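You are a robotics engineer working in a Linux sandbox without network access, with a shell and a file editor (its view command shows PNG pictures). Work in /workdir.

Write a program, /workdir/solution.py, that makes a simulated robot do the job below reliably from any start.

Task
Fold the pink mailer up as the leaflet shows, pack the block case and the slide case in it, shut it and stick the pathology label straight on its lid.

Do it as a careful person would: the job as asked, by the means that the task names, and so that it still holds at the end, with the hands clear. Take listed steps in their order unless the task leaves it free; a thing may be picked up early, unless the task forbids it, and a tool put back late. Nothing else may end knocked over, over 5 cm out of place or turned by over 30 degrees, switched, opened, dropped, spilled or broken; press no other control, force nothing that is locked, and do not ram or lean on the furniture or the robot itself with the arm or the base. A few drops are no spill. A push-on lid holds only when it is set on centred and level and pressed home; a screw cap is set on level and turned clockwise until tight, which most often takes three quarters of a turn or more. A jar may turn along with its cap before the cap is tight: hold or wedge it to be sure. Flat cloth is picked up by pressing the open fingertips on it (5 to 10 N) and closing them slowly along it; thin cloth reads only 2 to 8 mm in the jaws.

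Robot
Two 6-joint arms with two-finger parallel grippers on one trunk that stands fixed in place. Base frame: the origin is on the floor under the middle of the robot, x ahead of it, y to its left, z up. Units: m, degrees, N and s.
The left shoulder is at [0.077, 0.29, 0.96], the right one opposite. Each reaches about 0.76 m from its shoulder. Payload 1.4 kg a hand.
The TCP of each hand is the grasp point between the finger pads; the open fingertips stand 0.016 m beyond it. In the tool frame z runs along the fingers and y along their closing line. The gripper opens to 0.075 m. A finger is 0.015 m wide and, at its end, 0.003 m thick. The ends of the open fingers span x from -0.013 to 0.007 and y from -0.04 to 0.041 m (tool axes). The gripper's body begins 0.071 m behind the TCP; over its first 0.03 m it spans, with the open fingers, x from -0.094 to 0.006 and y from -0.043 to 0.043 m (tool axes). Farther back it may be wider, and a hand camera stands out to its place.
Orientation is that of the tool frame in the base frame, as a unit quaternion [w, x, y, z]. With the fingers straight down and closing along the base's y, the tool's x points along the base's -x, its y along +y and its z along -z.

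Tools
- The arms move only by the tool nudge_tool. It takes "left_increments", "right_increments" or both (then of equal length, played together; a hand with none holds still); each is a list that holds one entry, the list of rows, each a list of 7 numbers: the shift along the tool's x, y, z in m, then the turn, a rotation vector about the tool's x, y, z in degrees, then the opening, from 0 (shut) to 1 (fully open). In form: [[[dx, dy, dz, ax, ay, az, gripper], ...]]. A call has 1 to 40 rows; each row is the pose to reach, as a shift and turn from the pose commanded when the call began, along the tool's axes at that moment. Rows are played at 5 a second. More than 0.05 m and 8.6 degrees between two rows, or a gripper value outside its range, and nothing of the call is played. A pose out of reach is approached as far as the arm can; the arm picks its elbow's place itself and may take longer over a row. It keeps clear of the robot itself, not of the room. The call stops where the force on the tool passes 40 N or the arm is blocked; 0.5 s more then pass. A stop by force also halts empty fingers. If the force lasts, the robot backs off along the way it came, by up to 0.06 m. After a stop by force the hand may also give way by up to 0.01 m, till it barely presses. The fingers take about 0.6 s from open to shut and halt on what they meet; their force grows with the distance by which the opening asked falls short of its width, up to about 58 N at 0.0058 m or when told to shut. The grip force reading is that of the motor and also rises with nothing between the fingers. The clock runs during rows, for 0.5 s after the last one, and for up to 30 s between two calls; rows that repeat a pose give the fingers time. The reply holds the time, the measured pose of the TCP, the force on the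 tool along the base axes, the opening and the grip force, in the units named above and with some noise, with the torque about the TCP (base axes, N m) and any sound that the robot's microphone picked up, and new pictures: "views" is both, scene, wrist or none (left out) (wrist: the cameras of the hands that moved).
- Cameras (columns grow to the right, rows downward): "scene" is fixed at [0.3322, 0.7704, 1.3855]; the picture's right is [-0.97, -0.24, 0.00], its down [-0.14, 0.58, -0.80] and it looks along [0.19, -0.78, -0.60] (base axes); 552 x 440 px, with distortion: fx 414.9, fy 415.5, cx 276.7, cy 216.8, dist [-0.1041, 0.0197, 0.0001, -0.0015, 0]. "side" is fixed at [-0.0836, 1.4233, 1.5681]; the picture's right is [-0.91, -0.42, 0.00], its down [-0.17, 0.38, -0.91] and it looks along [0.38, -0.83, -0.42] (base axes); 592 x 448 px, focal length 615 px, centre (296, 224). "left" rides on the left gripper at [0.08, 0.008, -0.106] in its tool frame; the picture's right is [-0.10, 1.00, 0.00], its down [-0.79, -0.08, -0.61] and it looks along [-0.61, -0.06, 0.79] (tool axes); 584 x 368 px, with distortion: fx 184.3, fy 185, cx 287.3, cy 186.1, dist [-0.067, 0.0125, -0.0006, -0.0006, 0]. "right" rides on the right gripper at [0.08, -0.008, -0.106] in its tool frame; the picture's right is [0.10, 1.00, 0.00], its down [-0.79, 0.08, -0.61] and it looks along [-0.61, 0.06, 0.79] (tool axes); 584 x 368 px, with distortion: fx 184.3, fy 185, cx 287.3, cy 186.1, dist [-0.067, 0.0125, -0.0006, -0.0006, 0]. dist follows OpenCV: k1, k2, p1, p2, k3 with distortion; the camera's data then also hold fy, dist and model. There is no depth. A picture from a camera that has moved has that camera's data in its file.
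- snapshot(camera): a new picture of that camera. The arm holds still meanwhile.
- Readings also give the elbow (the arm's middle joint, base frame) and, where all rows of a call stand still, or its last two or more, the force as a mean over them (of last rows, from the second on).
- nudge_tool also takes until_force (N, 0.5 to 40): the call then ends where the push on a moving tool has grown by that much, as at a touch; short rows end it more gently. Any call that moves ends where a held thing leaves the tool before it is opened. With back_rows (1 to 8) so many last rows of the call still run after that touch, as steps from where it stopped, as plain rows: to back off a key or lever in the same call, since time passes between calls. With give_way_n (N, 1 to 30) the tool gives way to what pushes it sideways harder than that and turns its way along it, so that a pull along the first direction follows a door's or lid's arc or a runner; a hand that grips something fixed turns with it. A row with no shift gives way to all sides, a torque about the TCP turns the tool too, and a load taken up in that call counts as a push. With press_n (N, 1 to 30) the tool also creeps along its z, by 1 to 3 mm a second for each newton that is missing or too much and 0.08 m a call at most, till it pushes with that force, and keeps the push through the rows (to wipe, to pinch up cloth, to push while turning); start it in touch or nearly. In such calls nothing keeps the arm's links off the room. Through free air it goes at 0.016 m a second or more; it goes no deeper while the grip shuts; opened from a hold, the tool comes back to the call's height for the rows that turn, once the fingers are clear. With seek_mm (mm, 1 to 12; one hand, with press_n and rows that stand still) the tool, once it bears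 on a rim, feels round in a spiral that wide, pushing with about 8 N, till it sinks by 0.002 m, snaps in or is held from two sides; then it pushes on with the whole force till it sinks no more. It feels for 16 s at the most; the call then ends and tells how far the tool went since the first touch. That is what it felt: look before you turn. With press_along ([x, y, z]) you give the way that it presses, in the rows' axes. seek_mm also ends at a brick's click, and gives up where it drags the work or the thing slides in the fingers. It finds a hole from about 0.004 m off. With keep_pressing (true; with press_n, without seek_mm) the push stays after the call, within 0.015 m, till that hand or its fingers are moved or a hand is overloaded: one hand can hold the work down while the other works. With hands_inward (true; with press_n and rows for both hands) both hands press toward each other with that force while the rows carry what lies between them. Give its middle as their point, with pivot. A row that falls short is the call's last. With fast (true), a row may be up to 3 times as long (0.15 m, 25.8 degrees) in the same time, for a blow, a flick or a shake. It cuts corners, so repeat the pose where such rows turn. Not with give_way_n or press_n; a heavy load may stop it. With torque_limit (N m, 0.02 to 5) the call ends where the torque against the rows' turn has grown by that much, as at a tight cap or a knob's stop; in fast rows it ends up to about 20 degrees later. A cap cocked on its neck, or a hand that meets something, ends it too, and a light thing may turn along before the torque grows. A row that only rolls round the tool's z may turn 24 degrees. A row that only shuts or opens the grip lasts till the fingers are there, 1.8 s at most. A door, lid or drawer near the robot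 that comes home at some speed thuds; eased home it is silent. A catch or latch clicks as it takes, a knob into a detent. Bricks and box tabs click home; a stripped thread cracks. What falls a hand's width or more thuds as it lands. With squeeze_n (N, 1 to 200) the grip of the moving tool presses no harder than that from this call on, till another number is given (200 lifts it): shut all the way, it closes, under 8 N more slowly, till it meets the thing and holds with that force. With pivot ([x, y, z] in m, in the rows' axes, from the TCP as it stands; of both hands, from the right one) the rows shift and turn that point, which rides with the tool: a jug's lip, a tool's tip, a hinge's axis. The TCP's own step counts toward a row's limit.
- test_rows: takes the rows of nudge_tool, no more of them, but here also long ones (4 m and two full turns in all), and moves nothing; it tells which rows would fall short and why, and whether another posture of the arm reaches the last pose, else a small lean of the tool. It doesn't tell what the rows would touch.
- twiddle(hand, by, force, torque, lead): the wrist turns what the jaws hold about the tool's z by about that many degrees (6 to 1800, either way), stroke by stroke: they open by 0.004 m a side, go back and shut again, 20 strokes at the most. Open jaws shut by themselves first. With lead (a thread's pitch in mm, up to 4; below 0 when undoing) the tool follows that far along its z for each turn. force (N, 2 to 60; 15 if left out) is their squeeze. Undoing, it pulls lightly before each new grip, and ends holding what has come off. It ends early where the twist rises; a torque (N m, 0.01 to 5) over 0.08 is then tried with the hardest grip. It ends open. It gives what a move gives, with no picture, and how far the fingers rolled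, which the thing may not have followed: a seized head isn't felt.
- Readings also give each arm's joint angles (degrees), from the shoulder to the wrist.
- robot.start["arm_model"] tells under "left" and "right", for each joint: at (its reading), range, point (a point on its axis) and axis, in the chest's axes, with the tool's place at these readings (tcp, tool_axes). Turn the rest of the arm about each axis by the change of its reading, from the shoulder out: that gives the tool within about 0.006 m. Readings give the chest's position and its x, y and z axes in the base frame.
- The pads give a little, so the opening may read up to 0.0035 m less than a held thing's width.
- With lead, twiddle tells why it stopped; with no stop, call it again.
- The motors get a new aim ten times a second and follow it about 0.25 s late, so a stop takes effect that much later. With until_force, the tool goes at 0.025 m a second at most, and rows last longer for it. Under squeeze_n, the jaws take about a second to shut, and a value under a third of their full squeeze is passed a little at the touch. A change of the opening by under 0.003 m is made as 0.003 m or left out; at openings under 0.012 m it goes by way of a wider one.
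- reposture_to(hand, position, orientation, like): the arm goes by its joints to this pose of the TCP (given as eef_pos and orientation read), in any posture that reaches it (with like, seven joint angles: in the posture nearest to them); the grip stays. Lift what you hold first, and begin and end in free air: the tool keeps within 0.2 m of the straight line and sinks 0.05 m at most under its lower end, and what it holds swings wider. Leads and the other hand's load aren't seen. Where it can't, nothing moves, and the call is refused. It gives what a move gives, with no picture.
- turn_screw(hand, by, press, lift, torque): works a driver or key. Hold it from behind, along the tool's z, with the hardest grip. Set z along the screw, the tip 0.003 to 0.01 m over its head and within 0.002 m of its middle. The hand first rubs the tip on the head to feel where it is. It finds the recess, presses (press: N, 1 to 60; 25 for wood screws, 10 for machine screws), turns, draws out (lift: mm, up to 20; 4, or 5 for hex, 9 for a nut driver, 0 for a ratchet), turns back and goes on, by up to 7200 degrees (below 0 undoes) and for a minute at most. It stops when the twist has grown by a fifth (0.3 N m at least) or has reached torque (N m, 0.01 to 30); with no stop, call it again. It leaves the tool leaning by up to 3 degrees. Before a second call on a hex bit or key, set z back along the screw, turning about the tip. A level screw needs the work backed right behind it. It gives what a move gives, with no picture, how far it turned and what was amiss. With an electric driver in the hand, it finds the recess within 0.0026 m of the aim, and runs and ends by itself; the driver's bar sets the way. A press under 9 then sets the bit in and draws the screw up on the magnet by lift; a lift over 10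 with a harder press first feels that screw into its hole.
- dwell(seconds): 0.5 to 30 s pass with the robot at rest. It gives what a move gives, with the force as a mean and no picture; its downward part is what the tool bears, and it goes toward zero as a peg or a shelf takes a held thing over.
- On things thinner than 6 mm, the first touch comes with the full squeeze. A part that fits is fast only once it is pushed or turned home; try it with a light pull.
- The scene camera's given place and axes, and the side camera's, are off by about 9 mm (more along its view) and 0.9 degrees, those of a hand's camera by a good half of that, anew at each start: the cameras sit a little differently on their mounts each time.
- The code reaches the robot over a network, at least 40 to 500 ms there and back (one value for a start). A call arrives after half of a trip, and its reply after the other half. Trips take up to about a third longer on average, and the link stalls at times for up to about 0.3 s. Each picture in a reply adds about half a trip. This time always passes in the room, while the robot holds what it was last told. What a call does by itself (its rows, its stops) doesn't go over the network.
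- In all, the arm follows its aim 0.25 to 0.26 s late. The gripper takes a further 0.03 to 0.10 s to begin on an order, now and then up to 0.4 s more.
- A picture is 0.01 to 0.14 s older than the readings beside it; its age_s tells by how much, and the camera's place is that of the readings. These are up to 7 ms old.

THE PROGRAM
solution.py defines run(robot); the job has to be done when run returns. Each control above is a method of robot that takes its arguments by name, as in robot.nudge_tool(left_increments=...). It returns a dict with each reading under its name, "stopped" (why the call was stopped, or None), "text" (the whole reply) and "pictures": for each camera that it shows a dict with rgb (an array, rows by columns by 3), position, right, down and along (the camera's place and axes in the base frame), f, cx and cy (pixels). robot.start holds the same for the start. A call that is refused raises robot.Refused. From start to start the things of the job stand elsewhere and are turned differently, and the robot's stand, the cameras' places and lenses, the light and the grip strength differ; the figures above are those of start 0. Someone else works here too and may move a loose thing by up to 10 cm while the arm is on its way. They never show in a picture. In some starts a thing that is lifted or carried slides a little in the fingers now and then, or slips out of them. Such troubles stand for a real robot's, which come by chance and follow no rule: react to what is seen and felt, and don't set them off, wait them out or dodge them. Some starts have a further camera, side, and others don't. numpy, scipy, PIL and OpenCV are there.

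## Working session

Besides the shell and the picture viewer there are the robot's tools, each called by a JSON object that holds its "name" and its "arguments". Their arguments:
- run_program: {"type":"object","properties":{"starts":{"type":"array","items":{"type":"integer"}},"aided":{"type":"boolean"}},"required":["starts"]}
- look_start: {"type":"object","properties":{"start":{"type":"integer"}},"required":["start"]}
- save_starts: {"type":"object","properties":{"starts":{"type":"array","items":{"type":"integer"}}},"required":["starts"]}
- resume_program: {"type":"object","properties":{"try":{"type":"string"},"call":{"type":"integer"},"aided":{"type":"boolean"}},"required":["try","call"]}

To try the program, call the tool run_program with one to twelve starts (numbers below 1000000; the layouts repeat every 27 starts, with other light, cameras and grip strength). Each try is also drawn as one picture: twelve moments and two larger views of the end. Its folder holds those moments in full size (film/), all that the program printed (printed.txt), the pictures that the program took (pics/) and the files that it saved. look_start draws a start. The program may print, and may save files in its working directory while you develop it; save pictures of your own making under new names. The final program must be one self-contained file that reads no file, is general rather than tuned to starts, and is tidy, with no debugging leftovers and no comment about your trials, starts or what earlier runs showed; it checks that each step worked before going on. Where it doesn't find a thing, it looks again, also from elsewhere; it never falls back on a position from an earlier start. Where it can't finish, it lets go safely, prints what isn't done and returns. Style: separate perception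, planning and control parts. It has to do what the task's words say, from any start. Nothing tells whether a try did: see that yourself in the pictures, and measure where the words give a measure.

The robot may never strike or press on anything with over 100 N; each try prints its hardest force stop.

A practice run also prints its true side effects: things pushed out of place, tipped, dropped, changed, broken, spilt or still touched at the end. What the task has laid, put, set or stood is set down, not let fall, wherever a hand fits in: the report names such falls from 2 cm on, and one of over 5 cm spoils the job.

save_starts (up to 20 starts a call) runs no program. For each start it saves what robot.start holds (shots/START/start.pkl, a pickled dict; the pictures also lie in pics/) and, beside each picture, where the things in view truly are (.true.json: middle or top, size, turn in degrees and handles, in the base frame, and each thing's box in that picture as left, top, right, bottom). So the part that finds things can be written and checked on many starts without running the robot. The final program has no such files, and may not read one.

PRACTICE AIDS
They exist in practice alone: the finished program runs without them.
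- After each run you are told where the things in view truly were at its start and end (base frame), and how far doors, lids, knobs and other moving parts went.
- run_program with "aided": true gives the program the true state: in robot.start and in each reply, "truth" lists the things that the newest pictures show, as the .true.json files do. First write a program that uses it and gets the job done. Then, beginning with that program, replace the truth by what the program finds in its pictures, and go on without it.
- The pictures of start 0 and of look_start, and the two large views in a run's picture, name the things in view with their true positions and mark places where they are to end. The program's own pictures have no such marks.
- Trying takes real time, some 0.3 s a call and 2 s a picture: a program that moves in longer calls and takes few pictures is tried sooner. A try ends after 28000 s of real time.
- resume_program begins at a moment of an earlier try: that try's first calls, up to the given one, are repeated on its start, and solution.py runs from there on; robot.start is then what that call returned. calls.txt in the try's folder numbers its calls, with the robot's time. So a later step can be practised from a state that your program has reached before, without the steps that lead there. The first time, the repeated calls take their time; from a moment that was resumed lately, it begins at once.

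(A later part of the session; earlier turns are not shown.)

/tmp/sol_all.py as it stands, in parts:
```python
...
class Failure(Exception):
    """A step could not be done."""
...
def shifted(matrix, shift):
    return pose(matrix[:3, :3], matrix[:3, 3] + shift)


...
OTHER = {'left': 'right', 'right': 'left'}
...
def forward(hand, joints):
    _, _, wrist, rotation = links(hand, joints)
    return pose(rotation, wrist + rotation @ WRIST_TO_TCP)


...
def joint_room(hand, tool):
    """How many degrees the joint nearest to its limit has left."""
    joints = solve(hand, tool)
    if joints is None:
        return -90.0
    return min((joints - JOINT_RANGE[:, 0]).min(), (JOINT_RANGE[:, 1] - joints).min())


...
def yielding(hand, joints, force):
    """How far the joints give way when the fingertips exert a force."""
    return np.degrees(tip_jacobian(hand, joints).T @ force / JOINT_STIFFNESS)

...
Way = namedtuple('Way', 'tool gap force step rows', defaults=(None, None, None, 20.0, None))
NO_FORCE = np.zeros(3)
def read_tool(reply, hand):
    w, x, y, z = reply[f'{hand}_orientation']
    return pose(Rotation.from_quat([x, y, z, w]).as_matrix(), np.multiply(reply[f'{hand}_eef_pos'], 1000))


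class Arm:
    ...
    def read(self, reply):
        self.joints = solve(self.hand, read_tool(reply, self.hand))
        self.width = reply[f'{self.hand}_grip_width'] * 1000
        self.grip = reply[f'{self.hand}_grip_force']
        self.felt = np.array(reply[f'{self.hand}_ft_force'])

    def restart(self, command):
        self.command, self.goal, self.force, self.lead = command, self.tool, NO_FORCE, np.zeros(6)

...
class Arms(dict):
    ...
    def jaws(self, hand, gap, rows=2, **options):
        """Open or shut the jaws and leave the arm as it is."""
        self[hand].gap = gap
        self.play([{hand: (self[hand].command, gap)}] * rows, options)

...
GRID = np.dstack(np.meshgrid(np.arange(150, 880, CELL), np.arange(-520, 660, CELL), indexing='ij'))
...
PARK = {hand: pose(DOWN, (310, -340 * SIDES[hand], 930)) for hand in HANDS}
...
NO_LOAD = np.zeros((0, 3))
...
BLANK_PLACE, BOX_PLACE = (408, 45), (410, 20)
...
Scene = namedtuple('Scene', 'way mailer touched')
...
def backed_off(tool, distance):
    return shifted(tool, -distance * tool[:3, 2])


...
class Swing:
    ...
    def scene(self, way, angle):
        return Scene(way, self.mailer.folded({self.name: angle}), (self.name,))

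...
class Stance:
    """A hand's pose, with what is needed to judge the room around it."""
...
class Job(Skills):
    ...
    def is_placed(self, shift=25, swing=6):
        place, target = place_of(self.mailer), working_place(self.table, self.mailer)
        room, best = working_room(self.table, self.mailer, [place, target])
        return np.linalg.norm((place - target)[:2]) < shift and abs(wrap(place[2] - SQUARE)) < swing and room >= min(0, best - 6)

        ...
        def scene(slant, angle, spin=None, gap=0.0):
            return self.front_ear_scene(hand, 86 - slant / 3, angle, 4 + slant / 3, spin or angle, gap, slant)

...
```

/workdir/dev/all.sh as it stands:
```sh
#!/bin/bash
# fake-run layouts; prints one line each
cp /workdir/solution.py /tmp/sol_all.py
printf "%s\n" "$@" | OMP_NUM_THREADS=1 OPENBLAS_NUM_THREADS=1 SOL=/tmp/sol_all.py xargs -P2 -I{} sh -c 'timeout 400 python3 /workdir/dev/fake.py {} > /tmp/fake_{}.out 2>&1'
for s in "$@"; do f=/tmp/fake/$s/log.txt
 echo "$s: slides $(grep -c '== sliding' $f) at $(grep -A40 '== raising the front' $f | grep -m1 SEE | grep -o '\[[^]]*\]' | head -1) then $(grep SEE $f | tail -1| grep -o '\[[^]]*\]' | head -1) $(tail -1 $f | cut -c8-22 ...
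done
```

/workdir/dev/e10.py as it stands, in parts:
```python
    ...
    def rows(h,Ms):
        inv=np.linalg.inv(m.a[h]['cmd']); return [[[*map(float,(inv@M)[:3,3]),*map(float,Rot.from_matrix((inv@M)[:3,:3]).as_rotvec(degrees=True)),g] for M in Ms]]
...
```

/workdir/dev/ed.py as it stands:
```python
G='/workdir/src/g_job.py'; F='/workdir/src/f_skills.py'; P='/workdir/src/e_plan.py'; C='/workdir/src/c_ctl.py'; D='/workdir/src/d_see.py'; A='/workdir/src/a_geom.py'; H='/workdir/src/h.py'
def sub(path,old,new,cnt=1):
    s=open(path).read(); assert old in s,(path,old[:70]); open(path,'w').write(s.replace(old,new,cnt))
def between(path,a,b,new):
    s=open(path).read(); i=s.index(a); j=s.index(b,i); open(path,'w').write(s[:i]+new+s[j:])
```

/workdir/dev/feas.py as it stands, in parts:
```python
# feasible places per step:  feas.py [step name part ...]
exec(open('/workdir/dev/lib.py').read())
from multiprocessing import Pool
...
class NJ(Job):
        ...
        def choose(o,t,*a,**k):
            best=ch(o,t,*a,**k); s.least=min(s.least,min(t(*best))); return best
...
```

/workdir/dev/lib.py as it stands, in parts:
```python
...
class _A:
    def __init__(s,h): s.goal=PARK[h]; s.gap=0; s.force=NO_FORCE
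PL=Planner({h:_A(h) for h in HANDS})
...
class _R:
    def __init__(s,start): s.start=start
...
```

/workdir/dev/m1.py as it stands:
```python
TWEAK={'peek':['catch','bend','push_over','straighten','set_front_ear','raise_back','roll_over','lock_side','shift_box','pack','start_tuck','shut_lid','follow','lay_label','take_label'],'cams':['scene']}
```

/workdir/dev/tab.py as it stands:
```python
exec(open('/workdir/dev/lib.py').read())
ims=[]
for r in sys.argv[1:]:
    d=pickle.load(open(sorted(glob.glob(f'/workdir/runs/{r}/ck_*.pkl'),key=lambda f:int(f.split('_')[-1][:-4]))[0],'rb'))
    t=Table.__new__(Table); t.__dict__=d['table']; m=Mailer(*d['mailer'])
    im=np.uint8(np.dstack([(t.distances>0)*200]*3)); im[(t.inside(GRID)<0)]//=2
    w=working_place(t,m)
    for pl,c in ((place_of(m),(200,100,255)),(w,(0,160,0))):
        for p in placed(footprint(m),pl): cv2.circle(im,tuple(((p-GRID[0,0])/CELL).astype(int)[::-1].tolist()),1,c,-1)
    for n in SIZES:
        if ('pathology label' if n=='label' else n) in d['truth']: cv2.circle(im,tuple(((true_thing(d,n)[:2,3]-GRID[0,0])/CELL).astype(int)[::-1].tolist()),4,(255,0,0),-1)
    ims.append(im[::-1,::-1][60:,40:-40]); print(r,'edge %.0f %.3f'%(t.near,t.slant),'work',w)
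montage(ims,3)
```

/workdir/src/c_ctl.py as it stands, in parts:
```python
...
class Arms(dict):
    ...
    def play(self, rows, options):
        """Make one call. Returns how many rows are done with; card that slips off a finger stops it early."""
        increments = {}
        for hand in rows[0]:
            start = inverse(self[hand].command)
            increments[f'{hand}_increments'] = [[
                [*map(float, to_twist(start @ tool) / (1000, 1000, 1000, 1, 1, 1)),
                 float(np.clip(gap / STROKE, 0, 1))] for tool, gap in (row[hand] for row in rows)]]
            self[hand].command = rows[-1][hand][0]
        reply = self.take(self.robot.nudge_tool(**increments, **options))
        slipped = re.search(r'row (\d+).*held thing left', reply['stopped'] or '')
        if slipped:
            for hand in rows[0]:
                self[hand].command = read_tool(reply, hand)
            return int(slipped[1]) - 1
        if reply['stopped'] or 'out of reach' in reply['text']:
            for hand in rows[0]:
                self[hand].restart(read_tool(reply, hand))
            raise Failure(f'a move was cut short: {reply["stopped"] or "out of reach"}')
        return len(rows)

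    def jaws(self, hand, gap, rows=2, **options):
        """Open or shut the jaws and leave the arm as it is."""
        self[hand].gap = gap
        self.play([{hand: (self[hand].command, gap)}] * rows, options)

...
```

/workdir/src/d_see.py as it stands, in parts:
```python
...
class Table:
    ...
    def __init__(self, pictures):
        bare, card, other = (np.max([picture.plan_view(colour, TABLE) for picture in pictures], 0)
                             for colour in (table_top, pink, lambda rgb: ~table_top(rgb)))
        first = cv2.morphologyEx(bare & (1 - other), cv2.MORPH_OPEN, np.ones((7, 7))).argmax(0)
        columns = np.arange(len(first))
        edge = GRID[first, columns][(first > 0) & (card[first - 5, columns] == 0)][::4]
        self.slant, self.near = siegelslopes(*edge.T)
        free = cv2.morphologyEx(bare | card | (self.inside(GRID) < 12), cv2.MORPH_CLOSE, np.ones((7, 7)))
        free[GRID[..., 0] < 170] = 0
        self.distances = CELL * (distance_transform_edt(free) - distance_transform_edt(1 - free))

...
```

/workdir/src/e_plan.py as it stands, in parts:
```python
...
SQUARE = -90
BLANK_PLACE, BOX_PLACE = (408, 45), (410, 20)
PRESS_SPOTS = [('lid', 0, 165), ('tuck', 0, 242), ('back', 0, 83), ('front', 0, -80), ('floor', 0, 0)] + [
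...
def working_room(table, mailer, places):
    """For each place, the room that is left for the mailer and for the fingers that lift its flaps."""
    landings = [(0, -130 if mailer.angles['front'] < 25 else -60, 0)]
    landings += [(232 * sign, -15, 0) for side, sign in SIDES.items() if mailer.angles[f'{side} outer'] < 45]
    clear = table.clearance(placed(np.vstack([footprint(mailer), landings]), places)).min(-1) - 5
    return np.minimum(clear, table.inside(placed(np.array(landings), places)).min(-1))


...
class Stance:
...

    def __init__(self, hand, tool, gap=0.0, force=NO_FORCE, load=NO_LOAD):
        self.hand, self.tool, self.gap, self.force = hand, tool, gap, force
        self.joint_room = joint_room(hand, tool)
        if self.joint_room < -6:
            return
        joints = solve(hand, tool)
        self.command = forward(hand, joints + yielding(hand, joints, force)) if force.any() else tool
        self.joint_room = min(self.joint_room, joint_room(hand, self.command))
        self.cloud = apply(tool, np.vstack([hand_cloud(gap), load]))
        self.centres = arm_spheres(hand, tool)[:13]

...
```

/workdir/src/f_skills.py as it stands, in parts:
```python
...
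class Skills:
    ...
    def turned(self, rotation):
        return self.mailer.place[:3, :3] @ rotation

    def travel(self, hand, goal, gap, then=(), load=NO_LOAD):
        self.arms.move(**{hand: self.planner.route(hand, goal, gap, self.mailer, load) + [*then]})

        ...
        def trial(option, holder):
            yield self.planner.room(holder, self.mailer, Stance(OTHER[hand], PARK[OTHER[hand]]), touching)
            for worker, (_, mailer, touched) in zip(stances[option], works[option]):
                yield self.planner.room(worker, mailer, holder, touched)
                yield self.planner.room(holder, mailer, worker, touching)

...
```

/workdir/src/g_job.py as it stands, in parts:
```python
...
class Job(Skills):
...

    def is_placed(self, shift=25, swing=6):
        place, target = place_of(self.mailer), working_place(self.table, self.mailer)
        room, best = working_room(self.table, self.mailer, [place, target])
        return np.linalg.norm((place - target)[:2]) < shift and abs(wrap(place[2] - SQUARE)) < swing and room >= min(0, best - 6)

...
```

```bash
cd /workdir && python3 - <<'E'
exec(open('/workdir/dev/ed.py').read())
import re
for p in (G,F,P):
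    s=open(p).read()
    s=re.sub(r"(?<![A-Za-z])Stance\((hand|other|OTHER\[hand\]),",r"Stance(self.arms[\1],",s); open(p,'w').write(s)
sub(P,"""    def __init__(self, hand, tool, gap=0.0, force=NO_FORCE, load=NO_LOAD):
        self.hand, self.tool, self.gap, self.force = hand, tool, gap, force
""","""    def __init__(self, arm, tool, gap=0.0, force=NO_FORCE, load=NO_LOAD):
        hand = arm.hand
        self.hand, self.tool, self.gap, self.force = hand, tool, gap, force
""")
sub(P,"""        self.command = forward(hand, joints + yielding(hand, joints, force)) if force.any() else tool
        self.joint_room = min(self.joint_room, joint_room(hand, self.command))
""","""        self.command = forward(hand, joints - arm.offsets + (yielding(hand, joints, force) if force.any() else 0))
        self.joint_room = min(self.joint_room + 3, joint_room(hand, self.command))
""")
sub(P,"return Stance(self.arms[hand], arm.goal, arm.gap, arm.force)","return Stance(arm, arm.goal, arm.gap, arm.force)")
sub(P,"BLANK_PLACE, BOX_PLACE = (408, 45)","BLANK_PLACE, BOX_PLACE = (413, 45)")
sub(P,"(232 * sign, -15, 0)","(228 * sign, -15, 0)")
sub(G,"def is_placed(self, shift=25, swing=6):","def is_placed(self, shift=16, swing=5):")
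between(C,"        slipped = re.search(","    def jaws(","""        slipped = re.search(r'row (\\d+).*held thing left', reply['stopped'] or '')
        short = [1000 * float(metres) for metres in re.findall(r'short by ([\\d.]+) m', reply['text'])]
        if reply['stopped'] or short:
            for hand in rows[0]:
                self[hand].command = read_tool(reply, hand)
        if slipped:
            return int(slipped[1]) - 1
        if reply['stopped'] or max(short, default=0) > 12:
            for hand in rows[0]:
                self[hand].restart(self[hand].command)
            raise Failure(f'a move was cut short: {reply["stopped"] or "out of reach"}')
        return len(rows)

""")
sub(D,"""        free[GRID[..., 0] < 170] = 0
""","""        free = cv2.morphologyEx(free, cv2.MORPH_OPEN, np.ones((25, 25)))
        free[GRID[..., 0] < 170] = 0
""")
sub('/workdir/dev/lib.py',"s.goal=PARK[h];","s.goal=PARK[h]; s.hand=h; s.offsets=np.zeros(6);")
E
grep -n "Stance(" src/*.py | grep -v "self.arms\[" | cut -c1-140; export OMP_NUM_THREADS=1 OPENBLAS_NUM_THREADS=1; XS="398 428" YS="200 230" timeout 500 python3 dev/feas.py ear front close catch straighten 2>&1 | tail -18; XS="490 520" YS="45 100" timeout 500 python3 dev/feas.py "ear catch" "start front" | tail -2
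```

```text
src/e_plan.py:234:        return Stance(arm, arm.goal, arm.gap, arm.force)
               x398    | x428     y [200, 230]
ear catch       13  20 |  20  18
start front     13  19 |  19  16
raise front     13  18 |  18  18
straighten      13  14 |  18  18
set front       20  20 |  20  20
l front ear     10  10 |  10  11
l back catch    13  18 |  18  18
l back ear      13  18 |  18  18
r front ear      9   8 |   8   8
r back catch    14  14 |  14  14
r back ear      14  16 |  16   9
close r          4   9 |   9   r
close r2        12   r |   r   r
close r3        12   4 |   r   r
close l          8   8 |   8   8
ear catch       14  19 |  18  15
start front     14  19 |  16  15
```

```bash
cd /workdir && python3 - <<'E'
exec(open('/workdir/dev/ed.py').read())
between(G,"        lean, = self.planner.choose([(30,), (26,), (34,), (20,)]","        for part in (path[1:], rolling","""
        def behind(lean, back):
            way, mailer, touched = scene(start, bent, lean)
            tool = backed_off(shifted(way.tool, self.turned((sign * (14 if bent <= 64 else 6), 0, 0))), back)
            return Scene(Way(tool, way.gap, NO_FORCE, 10), mailer, touched)

        lean, = self.planner.choose([(30,), (26,), (36,), (20,), (42,)], lambda lean: self.planner.trial(
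            hand, [*(scene(*point, lean) for point in (path + rolling)[::-1]), behind(lean, 35)]), enough=8)
        self.travel(hand, *behind(lean, 35).way[:2], then=[behind(lean, 0).way, scene(start, bent, lean, 0.3).way])
""")
E
export OMP_NUM_THREADS=1 OPENBLAS_NUM_THREADS=1; WHY=1 XS="398 428" YS="30 230" timeout 500 python3 dev/feas.py "close r" 2>&1 | tail -8 | cut -c1-150; ./mk dev/m1.py;  timeout 400 dev/all.sh 20 4 | cut -c1-250
```

```text
               x398    | x428     y [30, 230]
close r          9   9 |   7   9
close r2        11   r |  12  11
close r3        11   4 |  12   4
close r2 398 230 a place is out of the right arm's reach ['close_right', '<genexpr>', 'raise_back', 'hold_wall', 'approach', 'travel', 'route']
20: slides 2 at [413.0 70.0 -90.0] then [410.0 20.0 -90.0] call 435 771s M   3!
4: slides 3 at [413.0 70.0 -90.0] then [410.0 20.0 -90.0] call 440 787s M   3!
```

{"name": "run_program", "arguments": {"starts": [20,4], "aided": true}}

```text
start 20: the program ran to its end; ended at 1681 s after 767 calls; force stops 0; side effects: none; picture: runs/059_start20/film.png
truly, at the start (base frame, m): pink mailer middle [0.389, 0.033, 0.741], turned -87.0 degrees; block case middle [0.563, -0.236, 0.758], turned -87.0 degrees; pink mailer inside top [0.393, 0.034, 0.743], turned -87.0 degrees; slide case middle [0.491, -0.24, 0.757], turned -87.0 degrees; pathology label middle [0.664, -0.231, 0.823], turned -87.0 degrees; pink mailer front wall middle [0.306, 0.029, 0.741], turned to 0.0 degrees (shut 90.0, open 0.0); pink mailer left front ear middle [0.303, 0.132, 0.741], turned to -0.0 degrees (shut 90.0, open 0.0); pink mailer right front ear middle [0.312, -0.073, 0.741], turned to -0.0 degrees (shut 90.0, open 0.0);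 pink mailer left outer wall middle [0.384, 0.148, 0.741], turned to -0.0 degrees (shut 90.0, open 0.0); pink mailer right outer wall middle [0.395, -0.081, 0.741], turned to -0.0 degrees (shut 90.0, open 0.0); pink mailer right inner wall middle [0.398, -0.15, 0.741], turned to -0.0 degrees (shut 90.0, open 0.0); pink mailer left wall top middle [0.382, 0.183, 0.741], turned to -0.0 degrees (shut 90.0, open 0.0); pink mailer right wall top middle [0.396, -0.116, 0.741], turned to -0.0 degrees (shut 90.0, open 0.0); pink mailer back wall middle [0.472, 0.037, 0.741], turned to -0.0 degrees (shut 90.0, open 0.0); pink mailer left inner wall middle [0.38, 0.217, 0.741], turned to -0.0 degrees (shut 90.0, open 0.0); pink mailer left back ear middle [0.466, 0.14, 0.741], turned to 0.0 degrees (shut 90.0, open 0.0)
truly, at the end (base frame, m): pink mailer middle [0.407, 0.028, 0.741], turned -85.0 degrees; block case middle [0.564, -0.236, 0.758], turned -87.0 degrees; pink mailer inside top [0.411, 0.029, 0.743], turned -85.0 degrees; slide case middle [0.492, -0.24, 0.757], turned -87.0 degrees; pathology label middle [0.664, -0.231, 0.823], turned -87.0 degrees; pink mailer left inner wall middle [0.39, 0.211, 0.742], turned to 0.0 degrees (shut 90.0, open 0.0); pink mailer left wall top middle [0.393, 0.178, 0.742], turned to -0.0 degrees (shut 90.0, open 0.0); pink mailer left lid wing middle [0.456, 0.128, 0.854], turned to -1.2 degrees (shut 90.0, open 0.0); pink mailer left outer wall middle [0.397, 0.143, 0.742], turned to 0.0 degrees (shut 90.0, open 0.0); pink mailer left front ear middle [0.371, 0.104, 0.772], turned to 93.2 degrees (shut 90.0, open 0.0); pink mailer left back ear middle [0.43, 0.115, 0.772], turned to 78.6 degrees (shut 90.0, open 0.0); pink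 mailer right wall top middle [0.415, -0.051, 0.805], turned to 82.0 degrees (shut 90.0, open 0.0); pink mailer right lid wing middle [0.473, -0.061, 0.854], turned to 0.2 degrees (shut 90.0, open 0.0); pink mailer right front ear middle [0.386, -0.054, 0.772], turned to 89.5 degrees (shut 90.0, open 0.0); pink mailer tuck flap middle [0.468, 0.034, 0.932], turned to 0.1 degrees (shut 90.0, open 0.0); pink mailer right outer wall middle [0.415, -0.055, 0.773], turned to 89.6 degrees (shut 90.0, open 0.0)
truly, parts that move: pink mailer front wall turns from 90 (shut) to 0 (open) degrees: 0 at the start, 0 to 146.2 on the way, 89.8 at the end; pink mailer left front ear turns from 90 (shut) to 0 (open) degrees: -0 at the start, -27.7 to 158.5 on the way, 93.2 at the end; pink mailer right front ear turns from 90 (shut) to 0 (open) degrees: -0 at the start, -27.1 to 162 on the way, 89.5 at the end; pink mailer left outer wall turns from 90 (shut) to 0 (open) degrees: -0 at the start, -0 to 0.8 on the way, 0 at the end; pink mailer right outer wall turns from 90 (shut) to 0 (open) degrees: -0 at the start, -0.5 to 90.6 on the way, 89.6 at the end; pink mailer right inner wall turns from 90 (shut) to 0 (open) degrees: -0 at the start, -0 to 101.6 on the way, 97.3 at the end; pink mailer left wall top turns from 90 (shut) to 0 (open) degrees: -0 at the start, -0.1 to 0.2 on the way, -0 at the end; pink mailer right wall top turns from 90 (shut) to 0 (open) degrees: -0 at the start, -0.1 to 98 on the way, 82 at the end
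Stopped: making the left wall did not work. Not done: making the left wall, packing the block case, packing the slide case, folding the tuck flap, folding the right wing, folding the left wing, shutting the lid, sticking the label on.

start 4: the program ran to its end; ended at 244 s after 143 calls; force stops 0; side effects: none; picture: runs/059_start4/film.png
truly, at the start (base frame, m): pink mailer middle [0.402, 0.119, 0.741], turned 5.0 degrees; block case middle [0.466, -0.225, 0.758], turned -89.0 degrees; pink mailer inside top [0.402, 0.123, 0.743], turned 5.0 degrees; slide case middle [0.394, -0.226, 0.757], turned -89.0 degrees; pathology label middle [0.566, -0.223, 0.823], turned -89.0 degrees; pink mailer left outer wall middle [0.287, 0.108, 0.741], turned to -0.0 degrees (shut 90.0, open 0.0); pink mailer left wall top middle [0.253, 0.105, 0.741], turned to -0.0 degrees (shut 90.0, open 0.0); pink mailer left front ear middle [0.307, 0.028, 0.741], turned to -0.0 degrees (shut 90.0, open 0.0); pink mailer left inner wall middle [0.219, 0.102, 0.741], turned to -0.0 degrees (shut 90.0, open 0.0); pink mailer left back ear middle [0.292, 0.191, 0.741], turned to 0.0 degrees (shut 90.0, open 0.0); pink mailer front wall middle [0.41, 0.036, 0.741], turned to 0.0 degrees (shut 90.0, open 0.0); pink mailer back wall middle [0.394, 0.202, 0.741], turned to -0.0 degrees (shut 90.0, open 0.0); pink mailer left lid wing middle [0.292, 0.274, 0.741], turned to 0.0 degrees (shut 90.0, open 0.0); pink mailer lid middle [0.387, 0.283, 0.741], turned to -0.0 degrees (shut 90.0, open 0.0); pink mailer right front ear middle [0.512, 0.047, 0.741], turned to -0.0 degrees (shut 90.0, open 0.0); pink mailer right outer wall middle [0.516, 0.129, 0.741],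 turned to -0.0 degrees (shut 90.0, open 0.0)
truly, at the end (base frame, m): pink mailer middle [0.402, 0.119, 0.741], turned 5.0 degrees; block case middle [0.466, -0.225, 0.758], turned -89.0 degrees; pink mailer inside top [0.402, 0.123, 0.743], turned 5.0 degrees; slide case middle [0.394, -0.226, 0.757], turned -89.0 degrees; pathology label middle [0.566, -0.223, 0.823], turned -89.0 degrees; pink mailer left lid wing middle [0.292, 0.274, 0.741], turned to 0.0 degrees (shut 90.0, open 0.0); pink mailer tuck flap middle [0.38, 0.36, 0.741], turned to -0.0 degrees (shut 90.0, open 0.0); pink mailer lid middle [0.387, 0.283, 0.741], turned to -0.0 degrees (shut 90.0, open 0.0); pink mailer left back ear middle [0.292, 0.191, 0.741], turned to 0.0 degrees (shut 90.0, open 0.0); pink mailer back wall middle [0.394, 0.202, 0.741], turned to -0.0 degrees (shut 90.0, open 0.0); pink mailer right lid wing middle [0.482, 0.291, 0.741], turned to 0.0 degrees (shut 90.0, open 0.0); pink mailer left outer wall middle [0.287, 0.108, 0.741], turned to -0.0 degrees (shut 90.0, open 0.0); pink mailer left wall top middle [0.253, 0.105, 0.741], turned to -0.0 degrees (shut 90.0, open 0.0); dispatch board middle [0.516, -0.224, 0.744], turned -89.0 degrees; pink mailer right back ear middle [0.497, 0.209, 0.741], turned to 0.0 degrees (shut 90.0, open 0.0); pink mailer left inner wall middle [0.219, 0.102, 0.741], turned to -0.0 degrees (shut 90.0, open 0.0)
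truly, parts that move: pink mailer left outer wall turns from 90 (shut) to 0 (open) degrees: -0 at the start, -0 to -0 on the way, -0 at the end; pink mailer left wall top turns from 90 (shut) to 0 (open) degrees: -0 at the start, -0 to -0 on the way, -0 at the end; pink mailer left front ear turns from 90 (shut) to 0 (open) degrees: -0 at the start, -0 to -0 on the way, -0 at the end; pink mailer left inner wall turns from 90 (shut) to 0 (open) degrees: -0 at the start, -0 to -0 on the way, -0 at the end; pink mailer left back ear turns from 90 (shut) to 0 (open) degrees: 0 at the start, 0 to 0 on the way, 0 at the end; pink mailer front wall turns from 90 (shut) to 0 (open) degrees: 0 at the start, 0 to 0 on the way, 0 at the end; pink mailer back wall turns from 90 (shut) to 0 (open) degrees: -0 at the start, -0 to -0 on the way, -0 at the end; pink mailer left lid wing turns from 90 (shut) to 0 (open) degrees: 0 at the start, 0 to 0 on the way, 0 at the end
Stopped: sliding the blank into place did not work. Not done: sliding the blank into place, studying the blank, finding the label, bending a front ear up, bending the front wall up, folding the front wall, folding the left front ear, bending the left back ear up, folding the left back ear, folding the right front ear, bending the right back ear up, folding the right back ear, making the back and right walls, making the left wall, sliding the box into place, packing the block case, packing the slide case, folding the tuck flap, folding the right wing, folding the left wing, shutting the lid, sticking the label on.
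```

```bash
cd /workdir; grep "^==" runs/059_start20/log.txt | cut -c4-60 | tr '\n' ';'; echo; grep FAIL runs/059_start20/log.txt | sort | uniq -c; sed -n '/== sliding/,$p' runs/059_start4/log.txt | head -14 | cut -c1-200;  grep FAIL runs/059_start4/log.txt | sort | uniq -c
```

```text
sliding the blank into place | call 18 42s;studying the blank | call 27 65s;finding the slide case | call 49 118s;finding the label | call 57 136s;sliding the blank into place | call 76 166s;finding the label | call 85 180s;sliding the blank into place | call 104 212s;finding the label | call 113 226s;bending a front ear up | call 116 231s;bending the front wall up | call 130 253s;raising the front wall | call 141 277s;straightening the left front ear | call 155 301s;folding the front wall | call 166 322s;folding the left front ear | call 190 365s;bending the left back ear up | call 206 403s;folding the left back ear | call 221 429s;folding the right front ear | call 243 458s;bending the right back ear up | call 258 495s;folding the right back ear | call 273 523s;making the back and right walls | call 295 552s;making the left wall | call 351 660s;making the left wall | call 428 850s;making the left wall | call 512 1056s;making the left wall | call 596 1261s;making the left wall | call 680 1466s;end call 767 1681s M(407 28 1|-85 t0) F=90? B=88? RFE=90 ;
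      1  FAILURE making the left wall did not work 
      2  FAILURE the label was not found spot
      5  FAILURE the left side wall does not lock close_side<close_left
== sliding the blank into place | call 18 37s
   choose 14 stroke<slide 1 [np.float64(0.677517508820752), 20, array([-95., 170.,   3.]), array([  0., -80.,   3.])] [193.  14.  20.  50.  58.  40.  83. 154. 148.]
   >> 19 left hand out of reach, approached as far as the arm can: row 9 (row 9: the arm would meet the robot's body; short by 0.005 m and 1.0 degrees)
   19 travel<slide L[-102 173 27] e[-7.3 3.3 -1.2] F[0 0 1] w0.0 g38
   20 travel<slide R[-5 -82 25] e[-5.4 -2.0 -3.1] F[-2 -2 1] w0.0 g40
 SEE#4 0.85 0s [418.4 119.9 4.9] moved[-0.0 2.3 0.0]-0.0 
   true M(402 119 1|5 t0)  | err [16.4 -0.5 -0.8]-0.1  
   >> 23 left hand out of reach, approached as far as the arm can: row 1 (row 1: the arm would meet the robot's body; short by 0.013 m and 3.0 degrees)
 FAILURE a move was cut short: out of reach play<slide
   24 travel<park L[-90 229 172] e[0.9 0.5 -2.9] F[-0 -0 -1] w0.0 g37
   25 travel<park R[-150 -446 168] e[-0.7 2.4 -6.4] F[1 1 1] w0.0 g40
   26 travel<park L[-92 229 173] e[-1.3 0.5 -1.6] F[0 0 -1] w0.0 g38
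   27 travel<visit L[-11 42 103] e[-4.3 0.5 -2.7] F[1 1 1] w0.0 g37
 SEE#5 0.90 0s [417.9 115.8 4.9] moved[-0.9 -4.0 0.0]-0.0 
      6  FAILURE a move was cut short: out of reach play<slide
      8  FAILURE a move was cut short: out of reach play<travel<slide
      1  FAILURE sliding the blank into place did not work 
```

```bash
cd /workdir; wc -l src/*.py; ls runs | tail -5; cat dev/l.sh
```

```text
   203 src/a_geom.py
   138 src/b_kin.py
   159 src/c_ctl.py
   484 src/d_see.py
   349 src/e_plan.py
   280 src/f_skills.py
   553 src/g_job.py
   144 src/h.py
  2310 total
058_start2
058_start20
058_start4
059_start20
059_start4
#!/bin/bash
# summary of a run's log: l.sh 056_start20
grep "^==\|FAIL\|SEE\|true\|CAL\|THING\|HELD\|>>\|EXIT\|Error" /workdir/runs/$1/log.txt | grep -v "${X:-@@@}" | cut -c1-${W:-230}
```

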